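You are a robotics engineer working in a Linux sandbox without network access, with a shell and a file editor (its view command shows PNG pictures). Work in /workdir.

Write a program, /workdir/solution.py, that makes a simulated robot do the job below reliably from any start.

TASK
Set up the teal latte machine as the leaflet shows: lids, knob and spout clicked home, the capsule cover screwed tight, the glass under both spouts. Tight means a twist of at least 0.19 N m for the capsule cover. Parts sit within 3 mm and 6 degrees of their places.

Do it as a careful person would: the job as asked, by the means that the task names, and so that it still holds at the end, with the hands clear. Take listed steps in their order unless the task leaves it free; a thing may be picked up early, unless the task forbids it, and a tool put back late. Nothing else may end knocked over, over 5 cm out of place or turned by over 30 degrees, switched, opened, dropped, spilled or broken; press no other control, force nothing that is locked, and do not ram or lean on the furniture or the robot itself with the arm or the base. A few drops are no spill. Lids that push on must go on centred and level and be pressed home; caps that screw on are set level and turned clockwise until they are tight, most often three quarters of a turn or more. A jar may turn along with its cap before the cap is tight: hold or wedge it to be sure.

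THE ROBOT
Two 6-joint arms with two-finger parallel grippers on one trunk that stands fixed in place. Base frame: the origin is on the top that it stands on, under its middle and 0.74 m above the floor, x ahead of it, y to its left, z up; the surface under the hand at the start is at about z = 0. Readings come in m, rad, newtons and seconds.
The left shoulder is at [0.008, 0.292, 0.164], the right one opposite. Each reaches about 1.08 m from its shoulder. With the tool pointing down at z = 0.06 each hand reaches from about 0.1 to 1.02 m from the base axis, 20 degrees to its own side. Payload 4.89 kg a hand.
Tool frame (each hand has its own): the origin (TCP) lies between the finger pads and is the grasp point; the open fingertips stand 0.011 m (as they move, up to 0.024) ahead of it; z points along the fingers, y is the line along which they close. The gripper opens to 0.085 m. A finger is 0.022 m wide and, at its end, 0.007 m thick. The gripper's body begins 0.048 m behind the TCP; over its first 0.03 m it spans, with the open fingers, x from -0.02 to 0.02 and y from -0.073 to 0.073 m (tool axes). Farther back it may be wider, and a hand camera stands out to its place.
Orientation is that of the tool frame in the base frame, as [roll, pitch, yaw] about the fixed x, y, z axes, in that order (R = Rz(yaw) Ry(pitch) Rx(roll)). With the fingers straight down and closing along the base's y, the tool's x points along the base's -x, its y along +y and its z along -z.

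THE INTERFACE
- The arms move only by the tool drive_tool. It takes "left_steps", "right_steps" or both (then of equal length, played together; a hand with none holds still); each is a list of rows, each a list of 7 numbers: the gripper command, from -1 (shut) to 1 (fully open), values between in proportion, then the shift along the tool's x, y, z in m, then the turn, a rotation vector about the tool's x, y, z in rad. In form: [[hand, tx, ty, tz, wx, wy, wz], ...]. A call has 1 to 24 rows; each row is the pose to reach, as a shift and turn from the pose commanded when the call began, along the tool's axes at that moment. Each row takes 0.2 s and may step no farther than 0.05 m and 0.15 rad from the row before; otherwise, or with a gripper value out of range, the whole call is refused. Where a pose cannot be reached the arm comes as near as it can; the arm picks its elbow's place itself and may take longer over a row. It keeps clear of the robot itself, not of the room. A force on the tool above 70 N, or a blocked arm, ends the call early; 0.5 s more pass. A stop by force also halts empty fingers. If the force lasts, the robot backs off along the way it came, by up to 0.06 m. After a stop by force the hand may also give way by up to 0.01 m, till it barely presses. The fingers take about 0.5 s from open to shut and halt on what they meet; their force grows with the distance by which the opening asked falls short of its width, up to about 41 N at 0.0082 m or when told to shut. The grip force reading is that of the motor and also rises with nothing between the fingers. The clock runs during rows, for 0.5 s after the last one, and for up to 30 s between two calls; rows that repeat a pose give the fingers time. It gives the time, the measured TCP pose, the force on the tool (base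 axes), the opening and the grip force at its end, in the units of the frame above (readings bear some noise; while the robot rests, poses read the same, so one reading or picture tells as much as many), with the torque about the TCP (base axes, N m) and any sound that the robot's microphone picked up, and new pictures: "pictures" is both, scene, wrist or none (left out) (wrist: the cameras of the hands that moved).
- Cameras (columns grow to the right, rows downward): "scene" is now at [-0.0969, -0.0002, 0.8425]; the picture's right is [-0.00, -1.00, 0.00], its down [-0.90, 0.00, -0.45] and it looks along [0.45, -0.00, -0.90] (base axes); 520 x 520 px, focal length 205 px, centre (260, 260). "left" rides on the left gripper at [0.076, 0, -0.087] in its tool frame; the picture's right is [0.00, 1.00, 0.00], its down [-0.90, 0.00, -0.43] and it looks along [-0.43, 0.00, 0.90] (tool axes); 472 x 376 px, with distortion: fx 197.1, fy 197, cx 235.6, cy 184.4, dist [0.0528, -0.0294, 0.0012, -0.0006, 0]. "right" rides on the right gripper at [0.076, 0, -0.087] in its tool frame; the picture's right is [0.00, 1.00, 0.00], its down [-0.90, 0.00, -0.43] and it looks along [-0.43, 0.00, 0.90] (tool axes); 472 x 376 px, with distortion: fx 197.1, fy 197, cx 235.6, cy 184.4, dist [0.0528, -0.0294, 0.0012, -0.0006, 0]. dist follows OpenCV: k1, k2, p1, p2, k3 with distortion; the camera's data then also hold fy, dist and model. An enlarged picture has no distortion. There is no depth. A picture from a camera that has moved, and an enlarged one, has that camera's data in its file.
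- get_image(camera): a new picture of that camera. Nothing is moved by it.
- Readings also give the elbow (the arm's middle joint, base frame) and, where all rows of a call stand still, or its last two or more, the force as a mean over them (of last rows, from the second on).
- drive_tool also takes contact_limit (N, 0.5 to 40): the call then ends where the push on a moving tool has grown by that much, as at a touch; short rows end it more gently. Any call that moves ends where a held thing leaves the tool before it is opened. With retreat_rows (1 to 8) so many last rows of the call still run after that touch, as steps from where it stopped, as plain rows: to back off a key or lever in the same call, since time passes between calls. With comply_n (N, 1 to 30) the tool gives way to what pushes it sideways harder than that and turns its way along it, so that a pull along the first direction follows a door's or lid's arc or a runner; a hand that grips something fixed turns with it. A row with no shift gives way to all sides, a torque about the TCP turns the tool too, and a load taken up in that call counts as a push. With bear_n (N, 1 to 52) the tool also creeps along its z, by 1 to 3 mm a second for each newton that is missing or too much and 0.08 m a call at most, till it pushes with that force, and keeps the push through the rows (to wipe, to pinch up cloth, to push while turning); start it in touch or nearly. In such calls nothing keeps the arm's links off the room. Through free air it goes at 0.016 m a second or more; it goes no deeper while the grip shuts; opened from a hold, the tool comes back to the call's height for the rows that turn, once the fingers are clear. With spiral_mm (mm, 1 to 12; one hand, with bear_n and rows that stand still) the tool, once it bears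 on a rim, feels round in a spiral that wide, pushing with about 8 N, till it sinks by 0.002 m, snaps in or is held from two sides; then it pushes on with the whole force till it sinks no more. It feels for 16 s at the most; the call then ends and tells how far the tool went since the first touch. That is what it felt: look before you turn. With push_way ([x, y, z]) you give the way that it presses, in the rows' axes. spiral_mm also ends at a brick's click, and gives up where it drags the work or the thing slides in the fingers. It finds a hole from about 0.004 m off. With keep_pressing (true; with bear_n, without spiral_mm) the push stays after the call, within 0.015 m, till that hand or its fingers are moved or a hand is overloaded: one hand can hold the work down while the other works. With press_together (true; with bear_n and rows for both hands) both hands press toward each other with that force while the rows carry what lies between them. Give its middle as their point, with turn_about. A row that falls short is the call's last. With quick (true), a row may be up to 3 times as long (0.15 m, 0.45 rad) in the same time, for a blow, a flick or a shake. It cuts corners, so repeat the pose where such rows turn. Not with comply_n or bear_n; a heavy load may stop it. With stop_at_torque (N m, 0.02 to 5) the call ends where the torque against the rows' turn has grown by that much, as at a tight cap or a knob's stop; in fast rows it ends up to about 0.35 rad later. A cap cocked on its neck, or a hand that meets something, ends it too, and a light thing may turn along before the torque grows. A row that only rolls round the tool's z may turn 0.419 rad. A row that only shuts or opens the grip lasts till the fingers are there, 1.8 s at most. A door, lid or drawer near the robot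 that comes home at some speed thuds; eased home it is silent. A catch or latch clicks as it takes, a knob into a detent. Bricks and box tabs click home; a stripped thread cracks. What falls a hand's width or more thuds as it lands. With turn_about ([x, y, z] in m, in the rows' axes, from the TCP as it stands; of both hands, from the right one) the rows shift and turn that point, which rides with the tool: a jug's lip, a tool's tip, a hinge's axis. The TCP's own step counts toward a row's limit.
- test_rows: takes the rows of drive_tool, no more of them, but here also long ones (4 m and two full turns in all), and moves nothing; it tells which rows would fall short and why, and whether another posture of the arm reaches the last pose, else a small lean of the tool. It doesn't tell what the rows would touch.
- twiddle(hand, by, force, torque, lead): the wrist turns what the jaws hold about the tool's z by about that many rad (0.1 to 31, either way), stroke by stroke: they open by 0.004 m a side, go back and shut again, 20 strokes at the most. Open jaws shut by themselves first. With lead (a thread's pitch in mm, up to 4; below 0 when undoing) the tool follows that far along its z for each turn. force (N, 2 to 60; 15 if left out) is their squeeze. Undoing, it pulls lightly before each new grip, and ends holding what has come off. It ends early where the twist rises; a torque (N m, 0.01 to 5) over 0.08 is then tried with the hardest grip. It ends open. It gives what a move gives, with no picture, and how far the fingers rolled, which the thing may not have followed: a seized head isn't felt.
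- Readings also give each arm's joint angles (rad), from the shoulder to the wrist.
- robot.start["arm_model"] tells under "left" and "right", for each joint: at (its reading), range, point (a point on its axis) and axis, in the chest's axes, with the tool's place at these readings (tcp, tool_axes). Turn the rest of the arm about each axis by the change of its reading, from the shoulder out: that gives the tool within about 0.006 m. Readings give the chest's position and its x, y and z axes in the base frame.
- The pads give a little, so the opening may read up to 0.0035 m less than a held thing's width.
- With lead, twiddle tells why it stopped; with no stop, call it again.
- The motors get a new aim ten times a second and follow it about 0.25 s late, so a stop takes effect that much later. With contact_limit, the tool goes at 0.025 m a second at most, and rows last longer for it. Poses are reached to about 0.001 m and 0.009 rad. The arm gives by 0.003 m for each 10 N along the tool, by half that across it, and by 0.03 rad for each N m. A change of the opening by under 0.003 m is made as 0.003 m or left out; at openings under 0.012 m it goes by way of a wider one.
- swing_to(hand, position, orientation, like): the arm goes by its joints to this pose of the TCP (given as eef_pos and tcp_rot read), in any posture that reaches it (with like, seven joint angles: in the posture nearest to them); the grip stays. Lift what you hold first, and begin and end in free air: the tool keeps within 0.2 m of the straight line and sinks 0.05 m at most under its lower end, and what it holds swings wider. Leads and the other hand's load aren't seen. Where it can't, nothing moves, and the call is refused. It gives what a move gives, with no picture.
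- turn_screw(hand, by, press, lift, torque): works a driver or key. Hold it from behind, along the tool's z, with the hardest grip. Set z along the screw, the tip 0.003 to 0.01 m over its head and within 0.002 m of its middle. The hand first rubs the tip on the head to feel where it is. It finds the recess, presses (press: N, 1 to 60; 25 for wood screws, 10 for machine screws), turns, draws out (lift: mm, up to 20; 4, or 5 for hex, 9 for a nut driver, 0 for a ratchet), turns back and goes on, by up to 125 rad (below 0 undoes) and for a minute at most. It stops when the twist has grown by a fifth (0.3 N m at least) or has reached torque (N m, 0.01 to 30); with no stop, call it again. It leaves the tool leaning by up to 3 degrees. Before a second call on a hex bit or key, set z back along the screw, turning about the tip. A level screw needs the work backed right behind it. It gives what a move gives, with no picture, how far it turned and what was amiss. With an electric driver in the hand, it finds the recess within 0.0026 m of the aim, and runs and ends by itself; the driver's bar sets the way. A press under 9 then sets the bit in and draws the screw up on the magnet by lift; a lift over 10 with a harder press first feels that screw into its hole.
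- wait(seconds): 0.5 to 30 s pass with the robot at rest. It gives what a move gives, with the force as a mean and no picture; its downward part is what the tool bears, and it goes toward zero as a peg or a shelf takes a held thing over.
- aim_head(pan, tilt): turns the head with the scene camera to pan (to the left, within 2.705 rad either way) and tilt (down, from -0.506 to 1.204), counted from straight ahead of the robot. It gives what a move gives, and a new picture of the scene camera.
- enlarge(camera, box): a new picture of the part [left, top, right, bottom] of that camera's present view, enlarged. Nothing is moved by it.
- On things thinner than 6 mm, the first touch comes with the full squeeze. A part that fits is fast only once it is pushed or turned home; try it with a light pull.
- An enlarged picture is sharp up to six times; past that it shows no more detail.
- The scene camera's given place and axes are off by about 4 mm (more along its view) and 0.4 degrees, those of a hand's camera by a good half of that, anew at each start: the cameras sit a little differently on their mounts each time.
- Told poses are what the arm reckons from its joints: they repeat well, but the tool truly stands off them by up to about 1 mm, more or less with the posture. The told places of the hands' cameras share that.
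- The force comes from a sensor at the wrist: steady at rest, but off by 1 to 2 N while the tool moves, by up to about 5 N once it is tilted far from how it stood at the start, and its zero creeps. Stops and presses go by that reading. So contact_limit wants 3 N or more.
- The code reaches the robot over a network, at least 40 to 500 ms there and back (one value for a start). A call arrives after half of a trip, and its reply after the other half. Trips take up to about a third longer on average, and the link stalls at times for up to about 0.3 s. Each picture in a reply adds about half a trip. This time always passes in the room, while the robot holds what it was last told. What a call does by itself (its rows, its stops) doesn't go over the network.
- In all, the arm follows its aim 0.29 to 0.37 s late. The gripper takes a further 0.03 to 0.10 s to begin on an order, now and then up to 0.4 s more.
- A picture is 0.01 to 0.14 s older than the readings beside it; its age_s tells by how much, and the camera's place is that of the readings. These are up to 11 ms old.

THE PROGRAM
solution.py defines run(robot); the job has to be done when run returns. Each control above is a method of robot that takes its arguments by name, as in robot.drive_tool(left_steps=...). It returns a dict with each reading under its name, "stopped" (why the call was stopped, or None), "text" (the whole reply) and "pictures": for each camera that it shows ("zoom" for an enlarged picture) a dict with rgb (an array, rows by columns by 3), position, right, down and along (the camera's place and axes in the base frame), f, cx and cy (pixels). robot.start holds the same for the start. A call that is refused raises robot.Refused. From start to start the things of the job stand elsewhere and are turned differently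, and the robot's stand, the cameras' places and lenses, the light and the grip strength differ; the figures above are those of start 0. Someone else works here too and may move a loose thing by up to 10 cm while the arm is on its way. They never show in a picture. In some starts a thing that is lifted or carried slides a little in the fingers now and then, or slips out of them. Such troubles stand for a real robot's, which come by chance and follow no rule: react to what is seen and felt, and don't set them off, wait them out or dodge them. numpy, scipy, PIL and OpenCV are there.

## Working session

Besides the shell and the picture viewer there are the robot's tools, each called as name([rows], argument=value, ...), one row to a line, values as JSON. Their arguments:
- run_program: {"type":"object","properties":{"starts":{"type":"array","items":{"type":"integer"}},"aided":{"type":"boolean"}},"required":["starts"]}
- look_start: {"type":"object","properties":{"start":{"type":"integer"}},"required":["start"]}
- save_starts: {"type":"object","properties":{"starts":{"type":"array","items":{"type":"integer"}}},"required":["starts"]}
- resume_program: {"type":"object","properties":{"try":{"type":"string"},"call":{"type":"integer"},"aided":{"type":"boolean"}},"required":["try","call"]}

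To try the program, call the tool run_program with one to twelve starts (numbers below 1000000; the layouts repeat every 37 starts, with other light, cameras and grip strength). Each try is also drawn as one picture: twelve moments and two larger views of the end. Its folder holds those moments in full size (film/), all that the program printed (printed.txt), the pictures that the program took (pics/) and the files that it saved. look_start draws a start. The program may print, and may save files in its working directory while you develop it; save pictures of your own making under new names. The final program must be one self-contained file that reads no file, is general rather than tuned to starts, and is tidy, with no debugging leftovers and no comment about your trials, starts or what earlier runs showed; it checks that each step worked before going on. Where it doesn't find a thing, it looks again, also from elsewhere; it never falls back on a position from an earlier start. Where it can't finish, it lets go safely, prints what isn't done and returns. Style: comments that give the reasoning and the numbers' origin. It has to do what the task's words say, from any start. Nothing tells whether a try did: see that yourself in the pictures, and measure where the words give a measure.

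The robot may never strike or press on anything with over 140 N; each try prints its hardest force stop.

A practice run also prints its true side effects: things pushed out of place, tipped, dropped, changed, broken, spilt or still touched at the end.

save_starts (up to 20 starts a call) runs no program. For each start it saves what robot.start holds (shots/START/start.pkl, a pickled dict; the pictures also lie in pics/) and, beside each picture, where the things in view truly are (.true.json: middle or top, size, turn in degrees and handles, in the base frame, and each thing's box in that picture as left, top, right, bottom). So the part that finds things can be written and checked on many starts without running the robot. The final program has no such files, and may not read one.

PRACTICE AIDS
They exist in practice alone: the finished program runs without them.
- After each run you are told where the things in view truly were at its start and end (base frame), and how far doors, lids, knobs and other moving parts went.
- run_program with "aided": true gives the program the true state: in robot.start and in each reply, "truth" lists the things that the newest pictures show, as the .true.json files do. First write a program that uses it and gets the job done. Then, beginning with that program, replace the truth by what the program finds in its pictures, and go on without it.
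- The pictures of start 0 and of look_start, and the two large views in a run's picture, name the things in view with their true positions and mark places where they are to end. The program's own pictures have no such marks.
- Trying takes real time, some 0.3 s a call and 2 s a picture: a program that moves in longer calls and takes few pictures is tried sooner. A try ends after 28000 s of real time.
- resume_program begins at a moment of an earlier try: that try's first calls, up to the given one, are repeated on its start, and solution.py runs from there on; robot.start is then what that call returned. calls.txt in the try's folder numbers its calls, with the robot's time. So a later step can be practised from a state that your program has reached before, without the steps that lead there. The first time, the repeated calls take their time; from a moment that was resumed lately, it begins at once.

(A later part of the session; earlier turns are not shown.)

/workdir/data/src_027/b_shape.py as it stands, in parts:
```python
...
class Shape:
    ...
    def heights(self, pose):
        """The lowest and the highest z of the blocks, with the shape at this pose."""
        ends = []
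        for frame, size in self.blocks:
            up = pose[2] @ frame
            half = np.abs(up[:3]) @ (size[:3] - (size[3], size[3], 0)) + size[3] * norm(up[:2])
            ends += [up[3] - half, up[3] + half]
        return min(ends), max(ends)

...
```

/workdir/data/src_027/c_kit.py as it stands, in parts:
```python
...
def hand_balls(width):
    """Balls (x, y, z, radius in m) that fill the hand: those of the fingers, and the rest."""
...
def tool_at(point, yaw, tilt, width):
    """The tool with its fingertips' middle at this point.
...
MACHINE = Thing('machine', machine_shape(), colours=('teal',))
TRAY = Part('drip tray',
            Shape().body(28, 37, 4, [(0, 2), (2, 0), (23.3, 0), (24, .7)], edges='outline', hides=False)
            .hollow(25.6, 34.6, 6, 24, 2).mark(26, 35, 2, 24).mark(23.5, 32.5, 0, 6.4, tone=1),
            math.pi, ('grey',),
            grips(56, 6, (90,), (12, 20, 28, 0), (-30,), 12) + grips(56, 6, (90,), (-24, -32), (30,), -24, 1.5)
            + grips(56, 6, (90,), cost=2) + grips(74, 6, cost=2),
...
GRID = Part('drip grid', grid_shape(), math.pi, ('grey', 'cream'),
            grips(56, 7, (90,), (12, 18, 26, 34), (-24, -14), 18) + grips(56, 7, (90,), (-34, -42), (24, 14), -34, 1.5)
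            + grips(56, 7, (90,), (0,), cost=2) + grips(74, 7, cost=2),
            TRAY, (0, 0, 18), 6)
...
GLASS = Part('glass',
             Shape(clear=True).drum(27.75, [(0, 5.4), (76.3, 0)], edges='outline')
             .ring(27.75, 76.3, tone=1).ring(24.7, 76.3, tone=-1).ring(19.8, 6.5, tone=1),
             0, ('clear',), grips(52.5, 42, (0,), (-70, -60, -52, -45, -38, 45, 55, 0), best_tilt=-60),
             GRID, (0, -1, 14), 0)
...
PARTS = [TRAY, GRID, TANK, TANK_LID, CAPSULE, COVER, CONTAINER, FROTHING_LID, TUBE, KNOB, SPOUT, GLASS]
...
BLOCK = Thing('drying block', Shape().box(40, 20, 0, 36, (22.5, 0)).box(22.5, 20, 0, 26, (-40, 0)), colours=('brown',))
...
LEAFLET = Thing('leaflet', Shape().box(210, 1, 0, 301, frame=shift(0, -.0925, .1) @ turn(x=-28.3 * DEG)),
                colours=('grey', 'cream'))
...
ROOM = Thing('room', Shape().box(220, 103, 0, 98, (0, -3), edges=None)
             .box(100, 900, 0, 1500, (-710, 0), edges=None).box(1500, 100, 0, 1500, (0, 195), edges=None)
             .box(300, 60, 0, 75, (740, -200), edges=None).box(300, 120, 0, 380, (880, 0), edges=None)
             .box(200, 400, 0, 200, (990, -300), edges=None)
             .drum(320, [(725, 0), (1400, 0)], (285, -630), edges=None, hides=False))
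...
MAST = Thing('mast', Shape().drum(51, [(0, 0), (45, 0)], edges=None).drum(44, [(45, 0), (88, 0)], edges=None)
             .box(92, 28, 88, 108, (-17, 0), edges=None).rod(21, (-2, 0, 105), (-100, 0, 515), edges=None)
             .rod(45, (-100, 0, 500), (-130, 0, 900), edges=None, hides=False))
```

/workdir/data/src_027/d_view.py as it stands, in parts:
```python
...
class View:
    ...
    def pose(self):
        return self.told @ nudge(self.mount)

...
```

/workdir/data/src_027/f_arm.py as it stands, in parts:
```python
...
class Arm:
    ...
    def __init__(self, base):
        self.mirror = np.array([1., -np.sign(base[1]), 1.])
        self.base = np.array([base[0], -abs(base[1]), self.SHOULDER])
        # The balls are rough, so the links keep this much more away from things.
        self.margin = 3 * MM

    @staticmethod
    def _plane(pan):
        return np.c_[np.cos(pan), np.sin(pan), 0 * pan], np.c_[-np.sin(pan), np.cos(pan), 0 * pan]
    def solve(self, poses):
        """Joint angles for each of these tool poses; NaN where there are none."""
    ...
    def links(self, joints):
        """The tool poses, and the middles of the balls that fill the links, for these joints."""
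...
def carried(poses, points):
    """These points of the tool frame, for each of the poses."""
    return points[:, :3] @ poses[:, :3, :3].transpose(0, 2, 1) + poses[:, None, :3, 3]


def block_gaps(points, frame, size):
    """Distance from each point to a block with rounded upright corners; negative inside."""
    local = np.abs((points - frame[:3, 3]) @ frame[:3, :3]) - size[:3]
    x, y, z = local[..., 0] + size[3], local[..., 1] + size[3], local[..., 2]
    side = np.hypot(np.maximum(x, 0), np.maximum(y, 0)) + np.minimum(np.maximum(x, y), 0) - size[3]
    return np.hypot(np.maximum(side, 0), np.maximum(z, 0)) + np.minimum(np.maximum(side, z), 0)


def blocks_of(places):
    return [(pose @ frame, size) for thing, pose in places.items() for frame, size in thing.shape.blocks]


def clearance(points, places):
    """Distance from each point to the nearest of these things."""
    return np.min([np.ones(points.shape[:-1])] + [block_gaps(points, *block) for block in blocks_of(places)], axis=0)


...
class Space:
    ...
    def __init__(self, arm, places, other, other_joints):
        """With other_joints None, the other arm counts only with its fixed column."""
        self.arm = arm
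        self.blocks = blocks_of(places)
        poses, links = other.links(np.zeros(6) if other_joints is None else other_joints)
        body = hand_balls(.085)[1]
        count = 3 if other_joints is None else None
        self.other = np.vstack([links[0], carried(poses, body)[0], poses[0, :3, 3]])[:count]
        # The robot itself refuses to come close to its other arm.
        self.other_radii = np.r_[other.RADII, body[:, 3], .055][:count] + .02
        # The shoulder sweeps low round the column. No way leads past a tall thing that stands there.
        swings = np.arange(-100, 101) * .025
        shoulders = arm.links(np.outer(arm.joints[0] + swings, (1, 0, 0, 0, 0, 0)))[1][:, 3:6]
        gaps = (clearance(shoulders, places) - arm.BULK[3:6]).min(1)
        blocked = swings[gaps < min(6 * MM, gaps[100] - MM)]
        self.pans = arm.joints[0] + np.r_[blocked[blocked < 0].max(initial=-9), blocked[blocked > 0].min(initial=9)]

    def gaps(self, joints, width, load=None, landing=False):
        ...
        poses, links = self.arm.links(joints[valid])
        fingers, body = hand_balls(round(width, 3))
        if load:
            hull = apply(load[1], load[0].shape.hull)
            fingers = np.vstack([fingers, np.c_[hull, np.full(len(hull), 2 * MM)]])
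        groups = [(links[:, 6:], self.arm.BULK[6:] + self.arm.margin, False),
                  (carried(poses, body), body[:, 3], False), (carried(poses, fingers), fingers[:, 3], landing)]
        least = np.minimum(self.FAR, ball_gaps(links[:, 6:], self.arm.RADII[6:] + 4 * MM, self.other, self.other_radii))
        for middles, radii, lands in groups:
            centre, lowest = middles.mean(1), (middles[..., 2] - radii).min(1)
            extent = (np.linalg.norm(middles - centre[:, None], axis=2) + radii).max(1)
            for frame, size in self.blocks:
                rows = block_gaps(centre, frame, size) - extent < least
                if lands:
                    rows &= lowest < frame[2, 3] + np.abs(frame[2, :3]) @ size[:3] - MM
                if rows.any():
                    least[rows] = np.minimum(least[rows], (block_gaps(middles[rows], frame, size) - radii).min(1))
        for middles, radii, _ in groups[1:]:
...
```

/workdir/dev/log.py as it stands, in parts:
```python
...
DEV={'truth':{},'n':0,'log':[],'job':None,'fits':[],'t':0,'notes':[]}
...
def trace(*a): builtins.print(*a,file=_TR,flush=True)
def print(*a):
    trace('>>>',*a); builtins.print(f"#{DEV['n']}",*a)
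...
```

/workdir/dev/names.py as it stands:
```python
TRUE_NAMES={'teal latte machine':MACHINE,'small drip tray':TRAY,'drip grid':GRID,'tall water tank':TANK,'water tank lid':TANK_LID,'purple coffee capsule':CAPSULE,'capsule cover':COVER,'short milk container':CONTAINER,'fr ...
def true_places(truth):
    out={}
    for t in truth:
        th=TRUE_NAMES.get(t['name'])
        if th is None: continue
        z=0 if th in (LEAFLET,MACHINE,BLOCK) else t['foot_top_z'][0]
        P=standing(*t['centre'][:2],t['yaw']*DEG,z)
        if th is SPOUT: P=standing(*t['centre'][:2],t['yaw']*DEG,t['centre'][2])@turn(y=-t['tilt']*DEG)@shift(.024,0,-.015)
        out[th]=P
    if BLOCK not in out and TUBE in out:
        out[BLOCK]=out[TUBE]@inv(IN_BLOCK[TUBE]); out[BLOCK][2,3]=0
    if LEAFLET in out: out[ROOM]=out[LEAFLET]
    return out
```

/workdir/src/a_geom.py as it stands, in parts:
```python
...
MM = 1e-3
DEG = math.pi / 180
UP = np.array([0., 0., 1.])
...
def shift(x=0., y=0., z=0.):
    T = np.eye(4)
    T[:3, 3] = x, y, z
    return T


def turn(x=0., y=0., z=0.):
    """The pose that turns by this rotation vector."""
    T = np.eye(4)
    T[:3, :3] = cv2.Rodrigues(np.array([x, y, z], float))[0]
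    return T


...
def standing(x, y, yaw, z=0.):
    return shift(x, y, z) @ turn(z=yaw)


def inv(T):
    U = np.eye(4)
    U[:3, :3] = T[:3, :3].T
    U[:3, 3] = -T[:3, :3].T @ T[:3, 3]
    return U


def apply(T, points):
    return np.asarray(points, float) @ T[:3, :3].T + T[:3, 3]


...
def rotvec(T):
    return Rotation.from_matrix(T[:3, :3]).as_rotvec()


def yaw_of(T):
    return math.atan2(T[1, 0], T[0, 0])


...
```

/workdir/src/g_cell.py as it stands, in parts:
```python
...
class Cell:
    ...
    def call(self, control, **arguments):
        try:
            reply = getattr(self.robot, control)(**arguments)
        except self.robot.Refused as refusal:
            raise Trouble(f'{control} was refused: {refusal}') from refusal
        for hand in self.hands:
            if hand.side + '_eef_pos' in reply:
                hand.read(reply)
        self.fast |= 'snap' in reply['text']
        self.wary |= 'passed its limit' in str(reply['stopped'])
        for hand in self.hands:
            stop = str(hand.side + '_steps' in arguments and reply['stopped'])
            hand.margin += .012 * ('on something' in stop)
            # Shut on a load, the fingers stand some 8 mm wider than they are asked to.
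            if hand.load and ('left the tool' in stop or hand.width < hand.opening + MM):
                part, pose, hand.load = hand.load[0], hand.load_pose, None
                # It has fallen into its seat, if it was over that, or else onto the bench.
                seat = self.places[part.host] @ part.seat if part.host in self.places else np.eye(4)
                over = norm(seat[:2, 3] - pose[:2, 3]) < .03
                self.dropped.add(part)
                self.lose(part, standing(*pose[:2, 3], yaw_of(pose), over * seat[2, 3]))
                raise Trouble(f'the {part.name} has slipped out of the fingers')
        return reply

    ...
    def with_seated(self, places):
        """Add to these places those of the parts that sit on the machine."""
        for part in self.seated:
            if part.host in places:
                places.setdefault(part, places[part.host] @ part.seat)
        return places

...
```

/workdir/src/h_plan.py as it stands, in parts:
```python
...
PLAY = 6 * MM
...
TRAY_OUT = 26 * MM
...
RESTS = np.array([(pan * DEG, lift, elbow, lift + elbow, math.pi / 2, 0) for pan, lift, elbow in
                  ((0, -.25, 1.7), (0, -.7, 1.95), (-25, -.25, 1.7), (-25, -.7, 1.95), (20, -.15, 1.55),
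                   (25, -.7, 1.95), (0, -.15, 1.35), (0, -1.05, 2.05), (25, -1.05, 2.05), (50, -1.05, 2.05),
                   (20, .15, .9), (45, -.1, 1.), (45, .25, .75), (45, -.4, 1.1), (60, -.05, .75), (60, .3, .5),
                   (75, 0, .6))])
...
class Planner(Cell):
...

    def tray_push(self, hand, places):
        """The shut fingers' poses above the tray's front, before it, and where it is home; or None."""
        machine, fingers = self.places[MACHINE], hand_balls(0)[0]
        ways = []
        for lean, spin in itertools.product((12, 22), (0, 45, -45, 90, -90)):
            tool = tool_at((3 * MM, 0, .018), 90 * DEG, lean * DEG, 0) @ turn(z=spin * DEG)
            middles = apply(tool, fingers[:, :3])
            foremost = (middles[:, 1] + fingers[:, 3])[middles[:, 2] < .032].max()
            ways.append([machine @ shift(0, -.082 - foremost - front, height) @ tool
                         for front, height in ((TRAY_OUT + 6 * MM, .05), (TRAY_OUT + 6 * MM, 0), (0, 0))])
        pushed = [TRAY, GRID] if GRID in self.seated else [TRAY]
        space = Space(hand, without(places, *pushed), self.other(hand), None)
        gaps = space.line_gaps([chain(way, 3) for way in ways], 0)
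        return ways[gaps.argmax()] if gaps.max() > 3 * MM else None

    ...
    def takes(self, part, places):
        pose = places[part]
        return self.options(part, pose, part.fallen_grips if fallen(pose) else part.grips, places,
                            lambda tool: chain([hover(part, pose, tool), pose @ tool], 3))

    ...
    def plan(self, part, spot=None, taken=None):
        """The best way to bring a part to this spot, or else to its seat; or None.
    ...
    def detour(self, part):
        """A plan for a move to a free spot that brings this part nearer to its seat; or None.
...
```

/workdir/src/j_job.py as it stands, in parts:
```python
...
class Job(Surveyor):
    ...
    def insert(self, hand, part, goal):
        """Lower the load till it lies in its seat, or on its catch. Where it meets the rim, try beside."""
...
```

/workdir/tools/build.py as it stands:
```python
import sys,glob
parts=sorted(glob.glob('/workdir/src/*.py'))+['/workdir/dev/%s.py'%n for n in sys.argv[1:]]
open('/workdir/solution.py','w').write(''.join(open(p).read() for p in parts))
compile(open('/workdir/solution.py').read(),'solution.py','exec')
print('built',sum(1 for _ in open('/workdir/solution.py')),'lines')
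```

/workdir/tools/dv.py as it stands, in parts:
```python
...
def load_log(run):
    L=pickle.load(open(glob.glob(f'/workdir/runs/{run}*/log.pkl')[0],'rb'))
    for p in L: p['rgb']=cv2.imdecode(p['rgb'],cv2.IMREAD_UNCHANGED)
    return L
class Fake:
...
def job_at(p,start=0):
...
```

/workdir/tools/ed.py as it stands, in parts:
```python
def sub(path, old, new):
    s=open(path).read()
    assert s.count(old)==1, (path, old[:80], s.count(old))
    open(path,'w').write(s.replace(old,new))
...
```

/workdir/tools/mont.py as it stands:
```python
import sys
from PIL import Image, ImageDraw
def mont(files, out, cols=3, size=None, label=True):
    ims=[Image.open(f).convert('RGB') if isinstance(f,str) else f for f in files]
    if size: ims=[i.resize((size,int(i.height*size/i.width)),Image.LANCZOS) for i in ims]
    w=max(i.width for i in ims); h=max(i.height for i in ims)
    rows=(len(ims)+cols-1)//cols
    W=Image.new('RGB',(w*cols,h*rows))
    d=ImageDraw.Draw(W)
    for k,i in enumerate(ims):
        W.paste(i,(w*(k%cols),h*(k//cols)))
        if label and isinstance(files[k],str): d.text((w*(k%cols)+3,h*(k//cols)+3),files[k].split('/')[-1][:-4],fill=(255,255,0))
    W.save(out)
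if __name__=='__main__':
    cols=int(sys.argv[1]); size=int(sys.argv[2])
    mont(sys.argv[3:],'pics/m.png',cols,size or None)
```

```bash
cd /workdir && cat > dev/w4.py <<'EOF'
import sys; sys.path.insert(0,'tools')
from dv import *
L=load_log('033_start314')
stops={151:(99.7,-33.5,49.3),163:(100.3,-33.5,47.3),176:(100.5,-34,38.5),190:(100.4,-33.3,43.7),204:(100.6,-33.5,48.6)}
for n,pos in stops.items():
    p=[p for p in L if p['n']<n][-1]; j=job_at(p); h=j.hands[0]
    P=h.pose.copy(); P[:3,3]=np.array(pos)*MM
    f,b=hand_balls(.085); B=np.vstack([f,b]); q=h.solve(P); links=h.links(q)[1][0]
    print(n,p['n'],'x',P[:3,0],'y',P[:3,1],'z',P[:3,2])
    for k,blk in enumerate(blocks_of({MAST:np.eye(4)})):
        g=block_gaps(apply(P,B[:,:3]),*blk)-B[:,3]; gl=block_gaps(links,*blk)-h.RADII
        print('   blk',k,'hand',round(g.min()*1e3,1),B[g.argmin()]*1e3,'at',apply(P,B[g.argmin(),:3])*1e3,'links',round(gl.min()*1e3),gl.argmin())
EOF
python3 dev/w4.py; python3 - <<'EOF'
import pickle
s=pickle.load(open('/workdir/shots/0/start.pkl','rb'))
print(s.keys()); print(s['text'][:200] if 'text' in s else '')
EOF
sed -n 1,20p runs/023_start22/trace.txt | cut -c1-260
```

```text
151 149 x [-0.06  0.86  0.5 ] y [1.   0.06 0.  ] z [-0.03  0.5  -0.87]
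   blk 0 hand 5.1 [  7.5  -46.     6.99   3.5 ] at [ 53.17 -26.4   46.86] links 156 29
   blk 1 hand 9.1 [  7.   -68.5  -40.51   8.  ] at [ 32.1  -51.96  87.66] links 127 29
   blk 2 hand 7.3 [ 12.   -50.5  -32.51   8.  ] at [ 49.56 -42.52  83.29] links 101 29
   blk 3 hand 37.9 [  7.   -68.5  -40.51   8.  ] at [ 32.1  -51.96  87.66] links 64 25
   blk 4 hand 304.4 [   0.    0. -200.   40.] at [ 105.4  -133.41  222.46] links 110 12
163 161 x [-0.05  0.86  0.5 ] y [1.   0.06 0.  ] z [-0.02  0.5  -0.86]
   blk 0 hand 5.1 [  3.   -50.5   -0.51   5.  ] at [ 49.74 -34.01  49.  ] links 154 29
   blk 1 hand 9.1 [  7.   -68.5  -40.51   8.  ] at [ 32.53 -51.67  85.5 ] links 126 29
   blk 2 hand 7.9 [ 12.   -50.5  -32.51   8.  ] at [ 50.05 -42.32  81.19] links 100 29
   blk 3 hand 38.8 [  7.   -68.5  -40.51   8.  ] at [ 32.53 -51.67  85.5 ] links 64 25
   blk 4 hand 306.3 [   0.    0. -200.   40.] at [ 105.14 -133.98  220.16] links 108 12
176 174 x [ 0.04 -0.86 -0.5 ] y [-1.   -0.05 -0.  ] z [-0.02  0.5  -0.86]
   blk 0 hand 4.5 [-3.   50.5  -0.51  5.  ] at [ 49.94 -34.16  40.25] links 147 29
   blk 1 hand 9.1 [ -7.    68.5  -40.51   8.  ] at [ 32.64 -51.7   76.76] links 120 29
   blk 2 hand 13.3 [-12.    50.5  -32.51   8.  ] at [ 50.22 -42.48  72.43] links 94 29
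   blk 3 hand 43.6 [ -7.    68.5  -40.51   8.  ] at [ 32.64 -51.7   76.76] links 62 25
   blk 4 hand 313.5 [   0.    0. -200.   40.] at [ 104.79 -134.5   211.36] links 104 12
190 188 x [ 0.05 -0.87 -0.5 ] y [-1.   -0.06 -0.01] z [-0.02  0.49 -0.87]
   blk 0 hand 4.2 [-3.   50.5  -0.51  5.  ] at [ 49.84 -33.8   45.34] links 151 29
   blk 1 hand 8.6 [ -7.    68.5  -40.51   8.  ] at [ 32.58 -51.14  81.97] links 123 29
   blk 2 hand 9.3 [-12.    50.5  -32.51   8.  ] at [ 50.11 -41.83  77.59] links 97 29
   blk 3 hand 40.2 [ -7.    68.5  -40.51   8.  ] at [ 32.58 -51.14  81.97] links 61 25
   blk 4 hand 307.9 [   0.    0. -200.   40.] at [ 105.   -132.23  217.46] links 108 12
204 202 x [-0.05  0.86  0.5 ] y [ 1.    0.06 -0.  ] z [-0.03  0.5  -0.87]
   blk 0 hand 5.7 [  7.5  -46.     6.99   3.5 ] at [ 54.08 -26.24  46.43] links 156 29
   blk 1 hand 9.4 [  7.   -68.5  -40.51   8.  ] at [ 33.17 -51.68  87.4 ] links 127 29
   blk 2 hand 7.2 [ 12.   -50.5  -32.51   8.  ] at [ 50.64 -42.3   82.91] links 101 29
   blk 3 hand 38.3 [  7.   -68.5  -40.51   8.  ] at [ 33.17 -51.68  87.4 ] links 65 25
   blk 4 hand 305.6 [   0.    0. -200.   40.] at [ 107.03 -133.19  221.86] links 110 12
dict_keys(['stopped', 'text', 'time', 'left_eef_pos', 'left_tcp_rot', 'left_contact_force', 'left_moment', 'left_gripper_width', 'left_finger_force', 'left_joint angles', 'left_elbow', 'right_eef_pos', 'right_tcp_rot', 'right_contact_force', 'right_moment', 'right_gripper_width', 'right_finger_force', 'right_joint angles', 'right_elbow', 'chest position', 'chest axes', 'head pan, tilt', 'pictures', 'arm_model'])
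time: 0.0
left_eef_pos: [0.5567, 0.0721, 0.3692]
left_tcp_rot: [-3.141, 0.0, -3.141]
left_contact_force: [0.0, 0.0, 0.0]
left_moment: [0.0, 0.0, 0.0]
left_gripper_width: 0.0851
left_finger_force: 0.0

right 0.012 0 12 [ 51  41  31  21  11   1  -9 -18 -19 -19 -19 -19 -19 -19 -19 -19 -19 -19 -19 -19 -20 -25 -32 -33]
    right hand would fall short: row 13, 14, 15, 16, 17, 18, 19, 20, 21, 22, 23, 24 (row 13: the arm would meet the robot's body; short by 0.008 m and 0.0 rad; no clear posture reaches the last pose from here)
right 0.012 0 0 [ 75  66  56  47  37  28  19  11   5   1   1   1   1   1   1  -6 -16 -25 -27 -20 -20 -20 -20 -20]
    right hand would fall short: row 16, 17, 18, 19, 20, 21, 22, 23, 24 (row 16: the arm would meet the robot's body; short by 0.009 m and 0.0 rad; no clear posture reaches the last pose from here)
right 0.012 180 -24 [ 68  58  48  38  28  18   8  -1 -10 -16 -25 -25 -25 -25 -25 -25 -25 -31 -41 -49 -49 -46 -36 -26]
    right hand would fall short: row 13, 14, 15, 16, 17, 18, 19, 20, 21, 22, 23, 24 (row 13: the arm would meet the robot's body; short by 0.004 m and 0.0 rad; no clear posture reaches the last pose from here)
right 0.012 180 0 [117 107  97  87  78  68  58  48  39  29  20  12   4   0   0   0  -2 -11 -20 -20 -20 -23 -27 -20]
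    right hand would fall short: row 20, 21, 22, 23, 24 (row 20: the arm would meet the robot's body; short by 0.01 m and 0.0 rad; no clear posture reaches the last pose from here)
right 0.012 90 0 [106  96  86  76  66  56  46  36  26  16   7  -3  -6  -6  -6 -12 -19 -27 -27 -27 -27 -27 -26 -27]
    right hand would fall short: row 16, 17, 18, 19, 20, 21, 22, 23, 24 (row 16: the arm would meet the robot's body; short by 0.011 m and 0.0 rad; no clear posture reaches the last pose from here)
right 0.012 -90 0 [106  96  86  76  66  56  46  36  26  16   7  -3  -6  -6  -6 -12 -19 -27 -27 -27 -27 -27 -26 -27]
    right hand would fall short: row 16, 17, 18, 19, 20, 21, 22, 23, 24 (row 16: the arm would meet the robot's body; short by 0.011 m and 0.0 rad; no clear posture reaches the last pose from here)
right 0.012 180 20 [159 149 139 129 119 109  99  90  80  70  61  51  42  33  25  17  11   8   4  -3 -13 -18 -18 -18]
    right hand would fall short: row 23, 24 (row 23: the arm would meet the robot's body; short by 0.01 m and 0.0 rad; no clear posture reaches the last pose from here)
right 0.15 0 0 [164 159 153 143 133 123 114 104  94  85  75  65  55  46  36  26  16   7  -3 -13 -22 -30 -20 -13]
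    right hand would fall short: row 19, 20, 21, 22, 23, 24 (row 19: the arm would meet the robot's body; short by 0.005 m and 0.0 rad; no clear posture reaches the last pose from here; it does with the tool turned by [-0.524, 0.0, 0.0] rad about the base axes
right 0.15 180 0 [172 162 153 143 134 125 115 106  97  89  81  73  65  59  53  49  46  45  38  28  19   9  -1 -11]
    right hand would fall short: row 23, 24 (row 23: the arm would meet the robot's body; short by 0.007 m and 0.0 rad; no clear posture reaches the last pose from here; it does with the tool turned by [-0.192, 0.192, 0.0] rad about the base axes)
right 0.25 90 0 [199 192 186 180 174 166 156 147 137 127 117 108  98  88  78  69  59  49  40  30  20  10   1  -9]
    right hand would fall short: row 22, 23, 24 (row 22: the arm would meet the robot's body; short by 0.005 m and 0.0 rad; no clear posture reaches the last pose from here)
```

```bash
cd /workdir && cp -r src data/src_033 && python3 - <<'EOF'
import sys; sys.path.insert(0,'tools')
from ed import *
sub('src/h_plan.py','''    def tray_push(self, hand, places):
        """The shut fingers' poses above the tray's front, before it, and where it is home; or None."""
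''','''    def tray_push(self, hand, places, out=TRAY_OUT):
        """The shut fingers' poses above the tray that stands this far out, before it, and where it is home; or None."""
''')
sub('src/h_plan.py','itertools.product((12, 22), (0, 45, -45, 90, -90))','itertools.product((12, 17, 22), (0, 45, -45, 90, -90))')
sub('src/h_plan.py','((TRAY_OUT + 6 * MM, .05), (TRAY_OUT + 6 * MM, 0), (0, 0))','((out + PLAY, .05), (out + PLAY, 0), (0, 0))')
sub('src/f_arm.py','''        self.margin = 3 * MM
''','''        self.margin = 3 * MM
        # How much more the hand keeps away from the mast, once the robot has refused to come as near as planned.
        self.berth = 0
''')
sub('src/f_arm.py','''        self.blocks = blocks_of(places)
''','''        self.blocks = blocks_of(places)
        self.mast = [(frame, size + arm.berth) for frame, size in MAST.shape.blocks if arm.berth and MAST in places]
''')
sub('src/f_arm.py','''        for middles, radii, lands in groups:
''','''        for (middles, radii, lands), mast in zip(groups, (self.mast, self.mast, [])):
''')
sub('src/f_arm.py','''            for frame, size in self.blocks:
''','''            for frame, size in self.blocks + mast:
''')
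sub('src/g_cell.py','''            hand.margin += .012 * ('on something' in stop)
''','''            hand.margin += .012 * ('on something' in stop)
            # The robot keeps its knuckles some 10 mm off the mast.
            hand.berth = max(hand.berth, 8 * MM * ("meet the robot's body" in reply['text']))
''')
EOF
grep -n "blocks" src/b_shape.py | head; cat > dev/w5.py <<'EOF'
import sys; sys.path.insert(0,'tools')
from dv import *
import json
# machine places seen so far
P=[]
for f in sorted(glob.glob('runs/025_start*/log.pkl')+glob.glob('runs/033_start*/log.pkl')+glob.glob('runs/026_start*/log.pkl')):
    L=pickle.load(open(f,'rb')); p=L[-1]; M=p['places']['machine']
    print(f,np.round(M[:2,3],3),round(yaw_of(M)/DEG),p['hands']['left']['pose'][1,3].round(2))
for s in range(12):
    T=[]
    for f in glob.glob(f'/workdir/shots/{s}/**/*.true.json',recursive=True):
        d=json.load(open(f)); T+=d if isinstance(d,list) else d.get('things',[])
    M=true_places(T)[MACHINE]; print(s,np.round(M[:2,3],3),round(yaw_of(M)/DEG))
EOF
python3 dev/w5.py
```

```text
17:    rounded blocks that the arms keep clear of.
30:        self.solids, self.blocks = [], []
53:        self.blocks.append((at @ shift(z=(low + high) / 2 * MM), np.array([a, b, (high - low) / 2, r]) * MM))
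65:            middle, size = self.blocks[-1]
85:        blocks = list(self.blocks)
90:        self.blocks = blocks
145:        """The lowest and the highest z of the blocks, with the shape at this pose."""
147:        for frame, size in self.blocks:
runs/025_start259/log.pkl [ 0.37 -0.06] -94 0.29
runs/025_start260/log.pkl [ 0.4  -0.02] -91 0.01
runs/025_start261/log.pkl [0.36 0.04] -91 0.05
runs/025_start262/log.pkl [0.37 0.08] -93 0.09
runs/025_start263/log.pkl [0.34 0.08] -90 0.1
runs/025_start264/log.pkl [0.41 0.07] -87 0.08
runs/025_start265/log.pkl [0.4  0.08] -90 0.29
runs/025_start266/log.pkl [0.39 0.03] -90 0.04
runs/025_start267/log.pkl [ 0.31 -0.01] -88 0.01
runs/025_start268/log.pkl [ 0.42 -0.07] -90 -0.04
runs/025_start269/log.pkl [ 0.35 -0.01] -91 0.02
runs/025_start270/log.pkl [0.41 0.1 ] -87 0.11
runs/026_start296/log.pkl [ 0.37 -0.06] -94 0.29
runs/026_start297/log.pkl [ 0.4  -0.01] -91 -0.0
runs/026_start301/log.pkl [0.41 0.07] -87 0.29
runs/026_start303/log.pkl [0.39 0.03] -90 0.46
runs/026_start304/log.pkl [ 0.31 -0.02] -89 -0.01
runs/026_start306/log.pkl [ 0.35 -0.01] -91 0.02
runs/033_start304/log.pkl [ 0.31 -0.01] -88 0.01
runs/033_start308/log.pkl [0.36 0.1 ] -94 0.1
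runs/033_start309/log.pkl [ 0.4  -0.07] -90 -0.04
runs/033_start314/log.pkl [ 0.28 -0.02] -86 0.29
0 [ 0.37 -0.06] -94
1 [ 0.4  -0.01] -91
2 [0.36 0.04] -91
3 [0.37 0.08] -93
4 [0.34 0.08] -90
5 [0.41 0.07] -87
6 [0.4  0.08] -90
7 [0.39 0.03] -90
8 [ 0.31 -0.01] -88
9 [ 0.42 -0.07] -90
10 [ 0.35 -0.01] -91
11 [0.41 0.1 ] -87
```

```bash
cd /workdir && cat > dev/w6.py <<'EOF'
import sys; sys.path.insert(0,'tools')
from dv import *
for x,y,yaw in [(.27,0,-90),(.27,-.02,-86),(.284,-.02,-86),(.284,0,-94),(.284,.04,-90),(.3,0,-90),(.3,-.06,-94),(.3,.08,-86),(.33,0,-90),(.42,.1,-87)]:
  for berth in (0,.008):
    j=Job(Fake(0)); M=standing(x,y,yaw*DEG); Lf=standing(x+.24,y-.05,-90*DEG)
    j.places.update({MACHINE:M,LEAFLET:Lf,ROOM:Lf,BLOCK:shift(.25,-.26)})
    for h in j.hands: h.joints=RESTS[1].copy(); h.pose=h.links(h.joints)[0][0]; h.width=.085; h.berth=berth
    first=[int(bool(j.tray_push(h,j.places))) for h in j.hands]
    j.places[TRAY]=standing(.25,.25,0); a=j.plan(TRAY); del j.places[TRAY]
    j.seated=[TRAY]; j.with_seated(j.places); j.places[GRID]=standing(.25,.25,0); b=j.plan(GRID); del j.places[GRID]
    j.seated=PARTS[:-1]; j.with_seated(j.places); j.places[GLASS]=standing(.25,.25,0); c=j.plan(GLASS)
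    out=[[int(bool(j.tray_push(h,j.places,o))) for h in j.hands] for o in (.026,.017,.008)]
    j.seated.remove(GRID); home=j.places[GRID]
    for off in (shift(-.005,0,.003)@turn(y=7*DEG),shift(.004,0,.003)@turn(y=-7*DEG),shift(0,-.004,.003)@turn(x=-5*DEG),shift(0,.003,.003)@turn(x=5*DEG)):
        j.places[GRID]=home@off
        pl=j.plan(GRID) or j.detour(GRID)
        out.append(pl and f"{pl.hand.side[0]}{pl.grip.tilt}{'B' if pl.spot is not None else ''}" or f"none({len(j.takes(GRID,j.places))})")
    print(x,y,yaw,berth,first,[p and p.grip.tilt for p in (a,b,c)],out,flush=True)
EOF
timeout 550 python3 dev/w6.py
```

```text
0.27 0 -90 0 [1, 1] [None, None, 45] [[1, 1], [1, 1], [1, 1], 'none(2)', 'none(2)', 'none(2)', 'none(0)']
0.27 0 -90 0.008 [0, 0] [None, None, None] [[0, 0], [0, 0], [1, 1], 'none(0)', 'none(0)', 'none(0)', 'none(0)']
0.27 -0.02 -86 0 [0, 0] [None, 34, 52] [[0, 0], [0, 0], [1, 1], 'r34', 'r34', 'r42B', 'none(1)']
0.27 -0.02 -86 0.008 [0, 0] [None, None, None] [[0, 0], [0, 0], [0, 0], 'none(0)', 'none(0)', 'none(0)', 'none(0)']
0.284 -0.02 -86 0 [1, 1] [24, 26, 52] [[1, 1], [1, 1], [1, 1], 'r34', 'r34', 'r42B', 'r34']
```

```bash
cd /workdir && cat > dev/mast2.py <<'EOF'

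def _mast(robot):
    job=Job(robot); DEV['job']=job; R=np.random.default_rng(1); out=[]
    while len(out)<220:
        hand=job.hands[R.integers(2)]; w=R.choice((0,.03,.056,.068,.085))
        az=R.uniform(-70,70)*DEG; z=R.uniform(.012,.09); way=np.array([math.cos(az),math.sin(az),0])
        rot=tool_at((0,0,0),az+R.uniform(-110,110)*DEG,R.uniform(0,55)*DEG*R.choice((1,-1,-1)),w)@turn(z=R.choice((0,0,180,180,45,-45,90,-90))*DEG)
        rs=np.arange(.4,.05,-.001); poses=np.array([shift(*way*r+UP*z)@rot for r in rs])
        f,b=hand_balls(round(float(w),3))
        g=(clearance(carried(poses,b),{MAST:np.eye(4)})-b[:,3]).min(1)
        if not (g<.03).any(): continue
        k=np.argmax(g<.03); ks=k+2*np.arange(24)
        if ks[-1]>=len(rs) or not np.isfinite(hand.solve(poses[ks])).all() or g[ks[-1]]>-.005: continue
        if carried(poses[:1],np.vstack([f,b]))[...,2].min()<.003: continue
        steps=[inv(hand.pose)@p for p in poses[ks]]
        rows=[[w/.0425-1,*map(float,s[:3,3]),*map(float,rotvec(s))] for s in steps]
        try: r=robot.test_rows(**{hand.side+'_steps':rows})
        except robot.Refused as e: trace('refused',e); continue
        out.append((hand.side,w,poses[ks],r['text'])); trace(r['text'][:200])
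    pickle.dump(out,open('mast.pkl','wb'))
_run=_mast
EOF
python3 tools/build.py names log mast2
```

```text
built 2786 lines
```

run_program(starts=[314])

```text
start 314: the program ran to its end; ended at 100 s after 220 calls; force stops 0; side effects: none; picture: runs/034_start314/film.png
truly, at the start (base frame, m): teal latte machine middle [0.284, -0.018, 0.092], turned -86.0 degrees; small drip tray middle [0.28, 0.198, 0.012], turned 114.0 degrees; drip grid middle [0.1, -0.026, 0.007], turned -87.0 degrees; tall water tank middle [0.329, 0.321, 0.07], turned 75.0 degrees; short milk container middle [0.378, -0.289, 0.048], turned -112.0 degrees; suction tube middle [0.229, -0.299, 0.069], turned -124.0 degrees; latte glass middle [0.114, 0.112, 0.038], turned -101.0 degrees; water tank lid middle [0.13, 0.208, 0.013], turned 161.0 degrees; capsule cover middle [0.071, -0.128, 0.023], turned 100.0 degrees; frothing lid middle [0.306, -0.406, 0.015], turned -5.0 degrees; froth knob middle [0.225, -0.377, 0.011], turned -134.0 degrees; milk spout middle [0.269, -0.239, 0.038], turned -124.0 degrees; leaflet middle [0.524, -0.07, 0.233], turned -90.0 degrees
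truly, at the end (base frame, m): teal latte machine middle [0.284, -0.018, 0.092], turned -86.0 degrees; small drip tray middle [0.28, 0.198, 0.012], turned 114.0 degrees; drip grid middle [0.1, -0.026, 0.007], turned -87.0 degrees; tall water tank middle [0.329, 0.321, 0.07], turned 75.0 degrees; short milk container middle [0.378, -0.289, 0.048], turned -112.0 degrees; suction tube middle [0.229, -0.299, 0.069], turned -124.0 degrees; latte glass middle [0.114, 0.112, 0.038], turned -101.0 degrees; water tank lid middle [0.13, 0.208, 0.013], turned 161.0 degrees; capsule cover middle [0.071, -0.128, 0.023], turned 100.0 degrees; frothing lid middle [0.306, -0.406, 0.015], turned -5.0 degrees; froth knob middle [0.225, -0.377, 0.011], turned -134.0 degrees; milk spout middle [0.269, -0.239, 0.038], turned -124.0 degrees; leaflet middle [0.524, -0.07, 0.233], turned -90.0 degrees
calls 220 time 0 cpu 5
```

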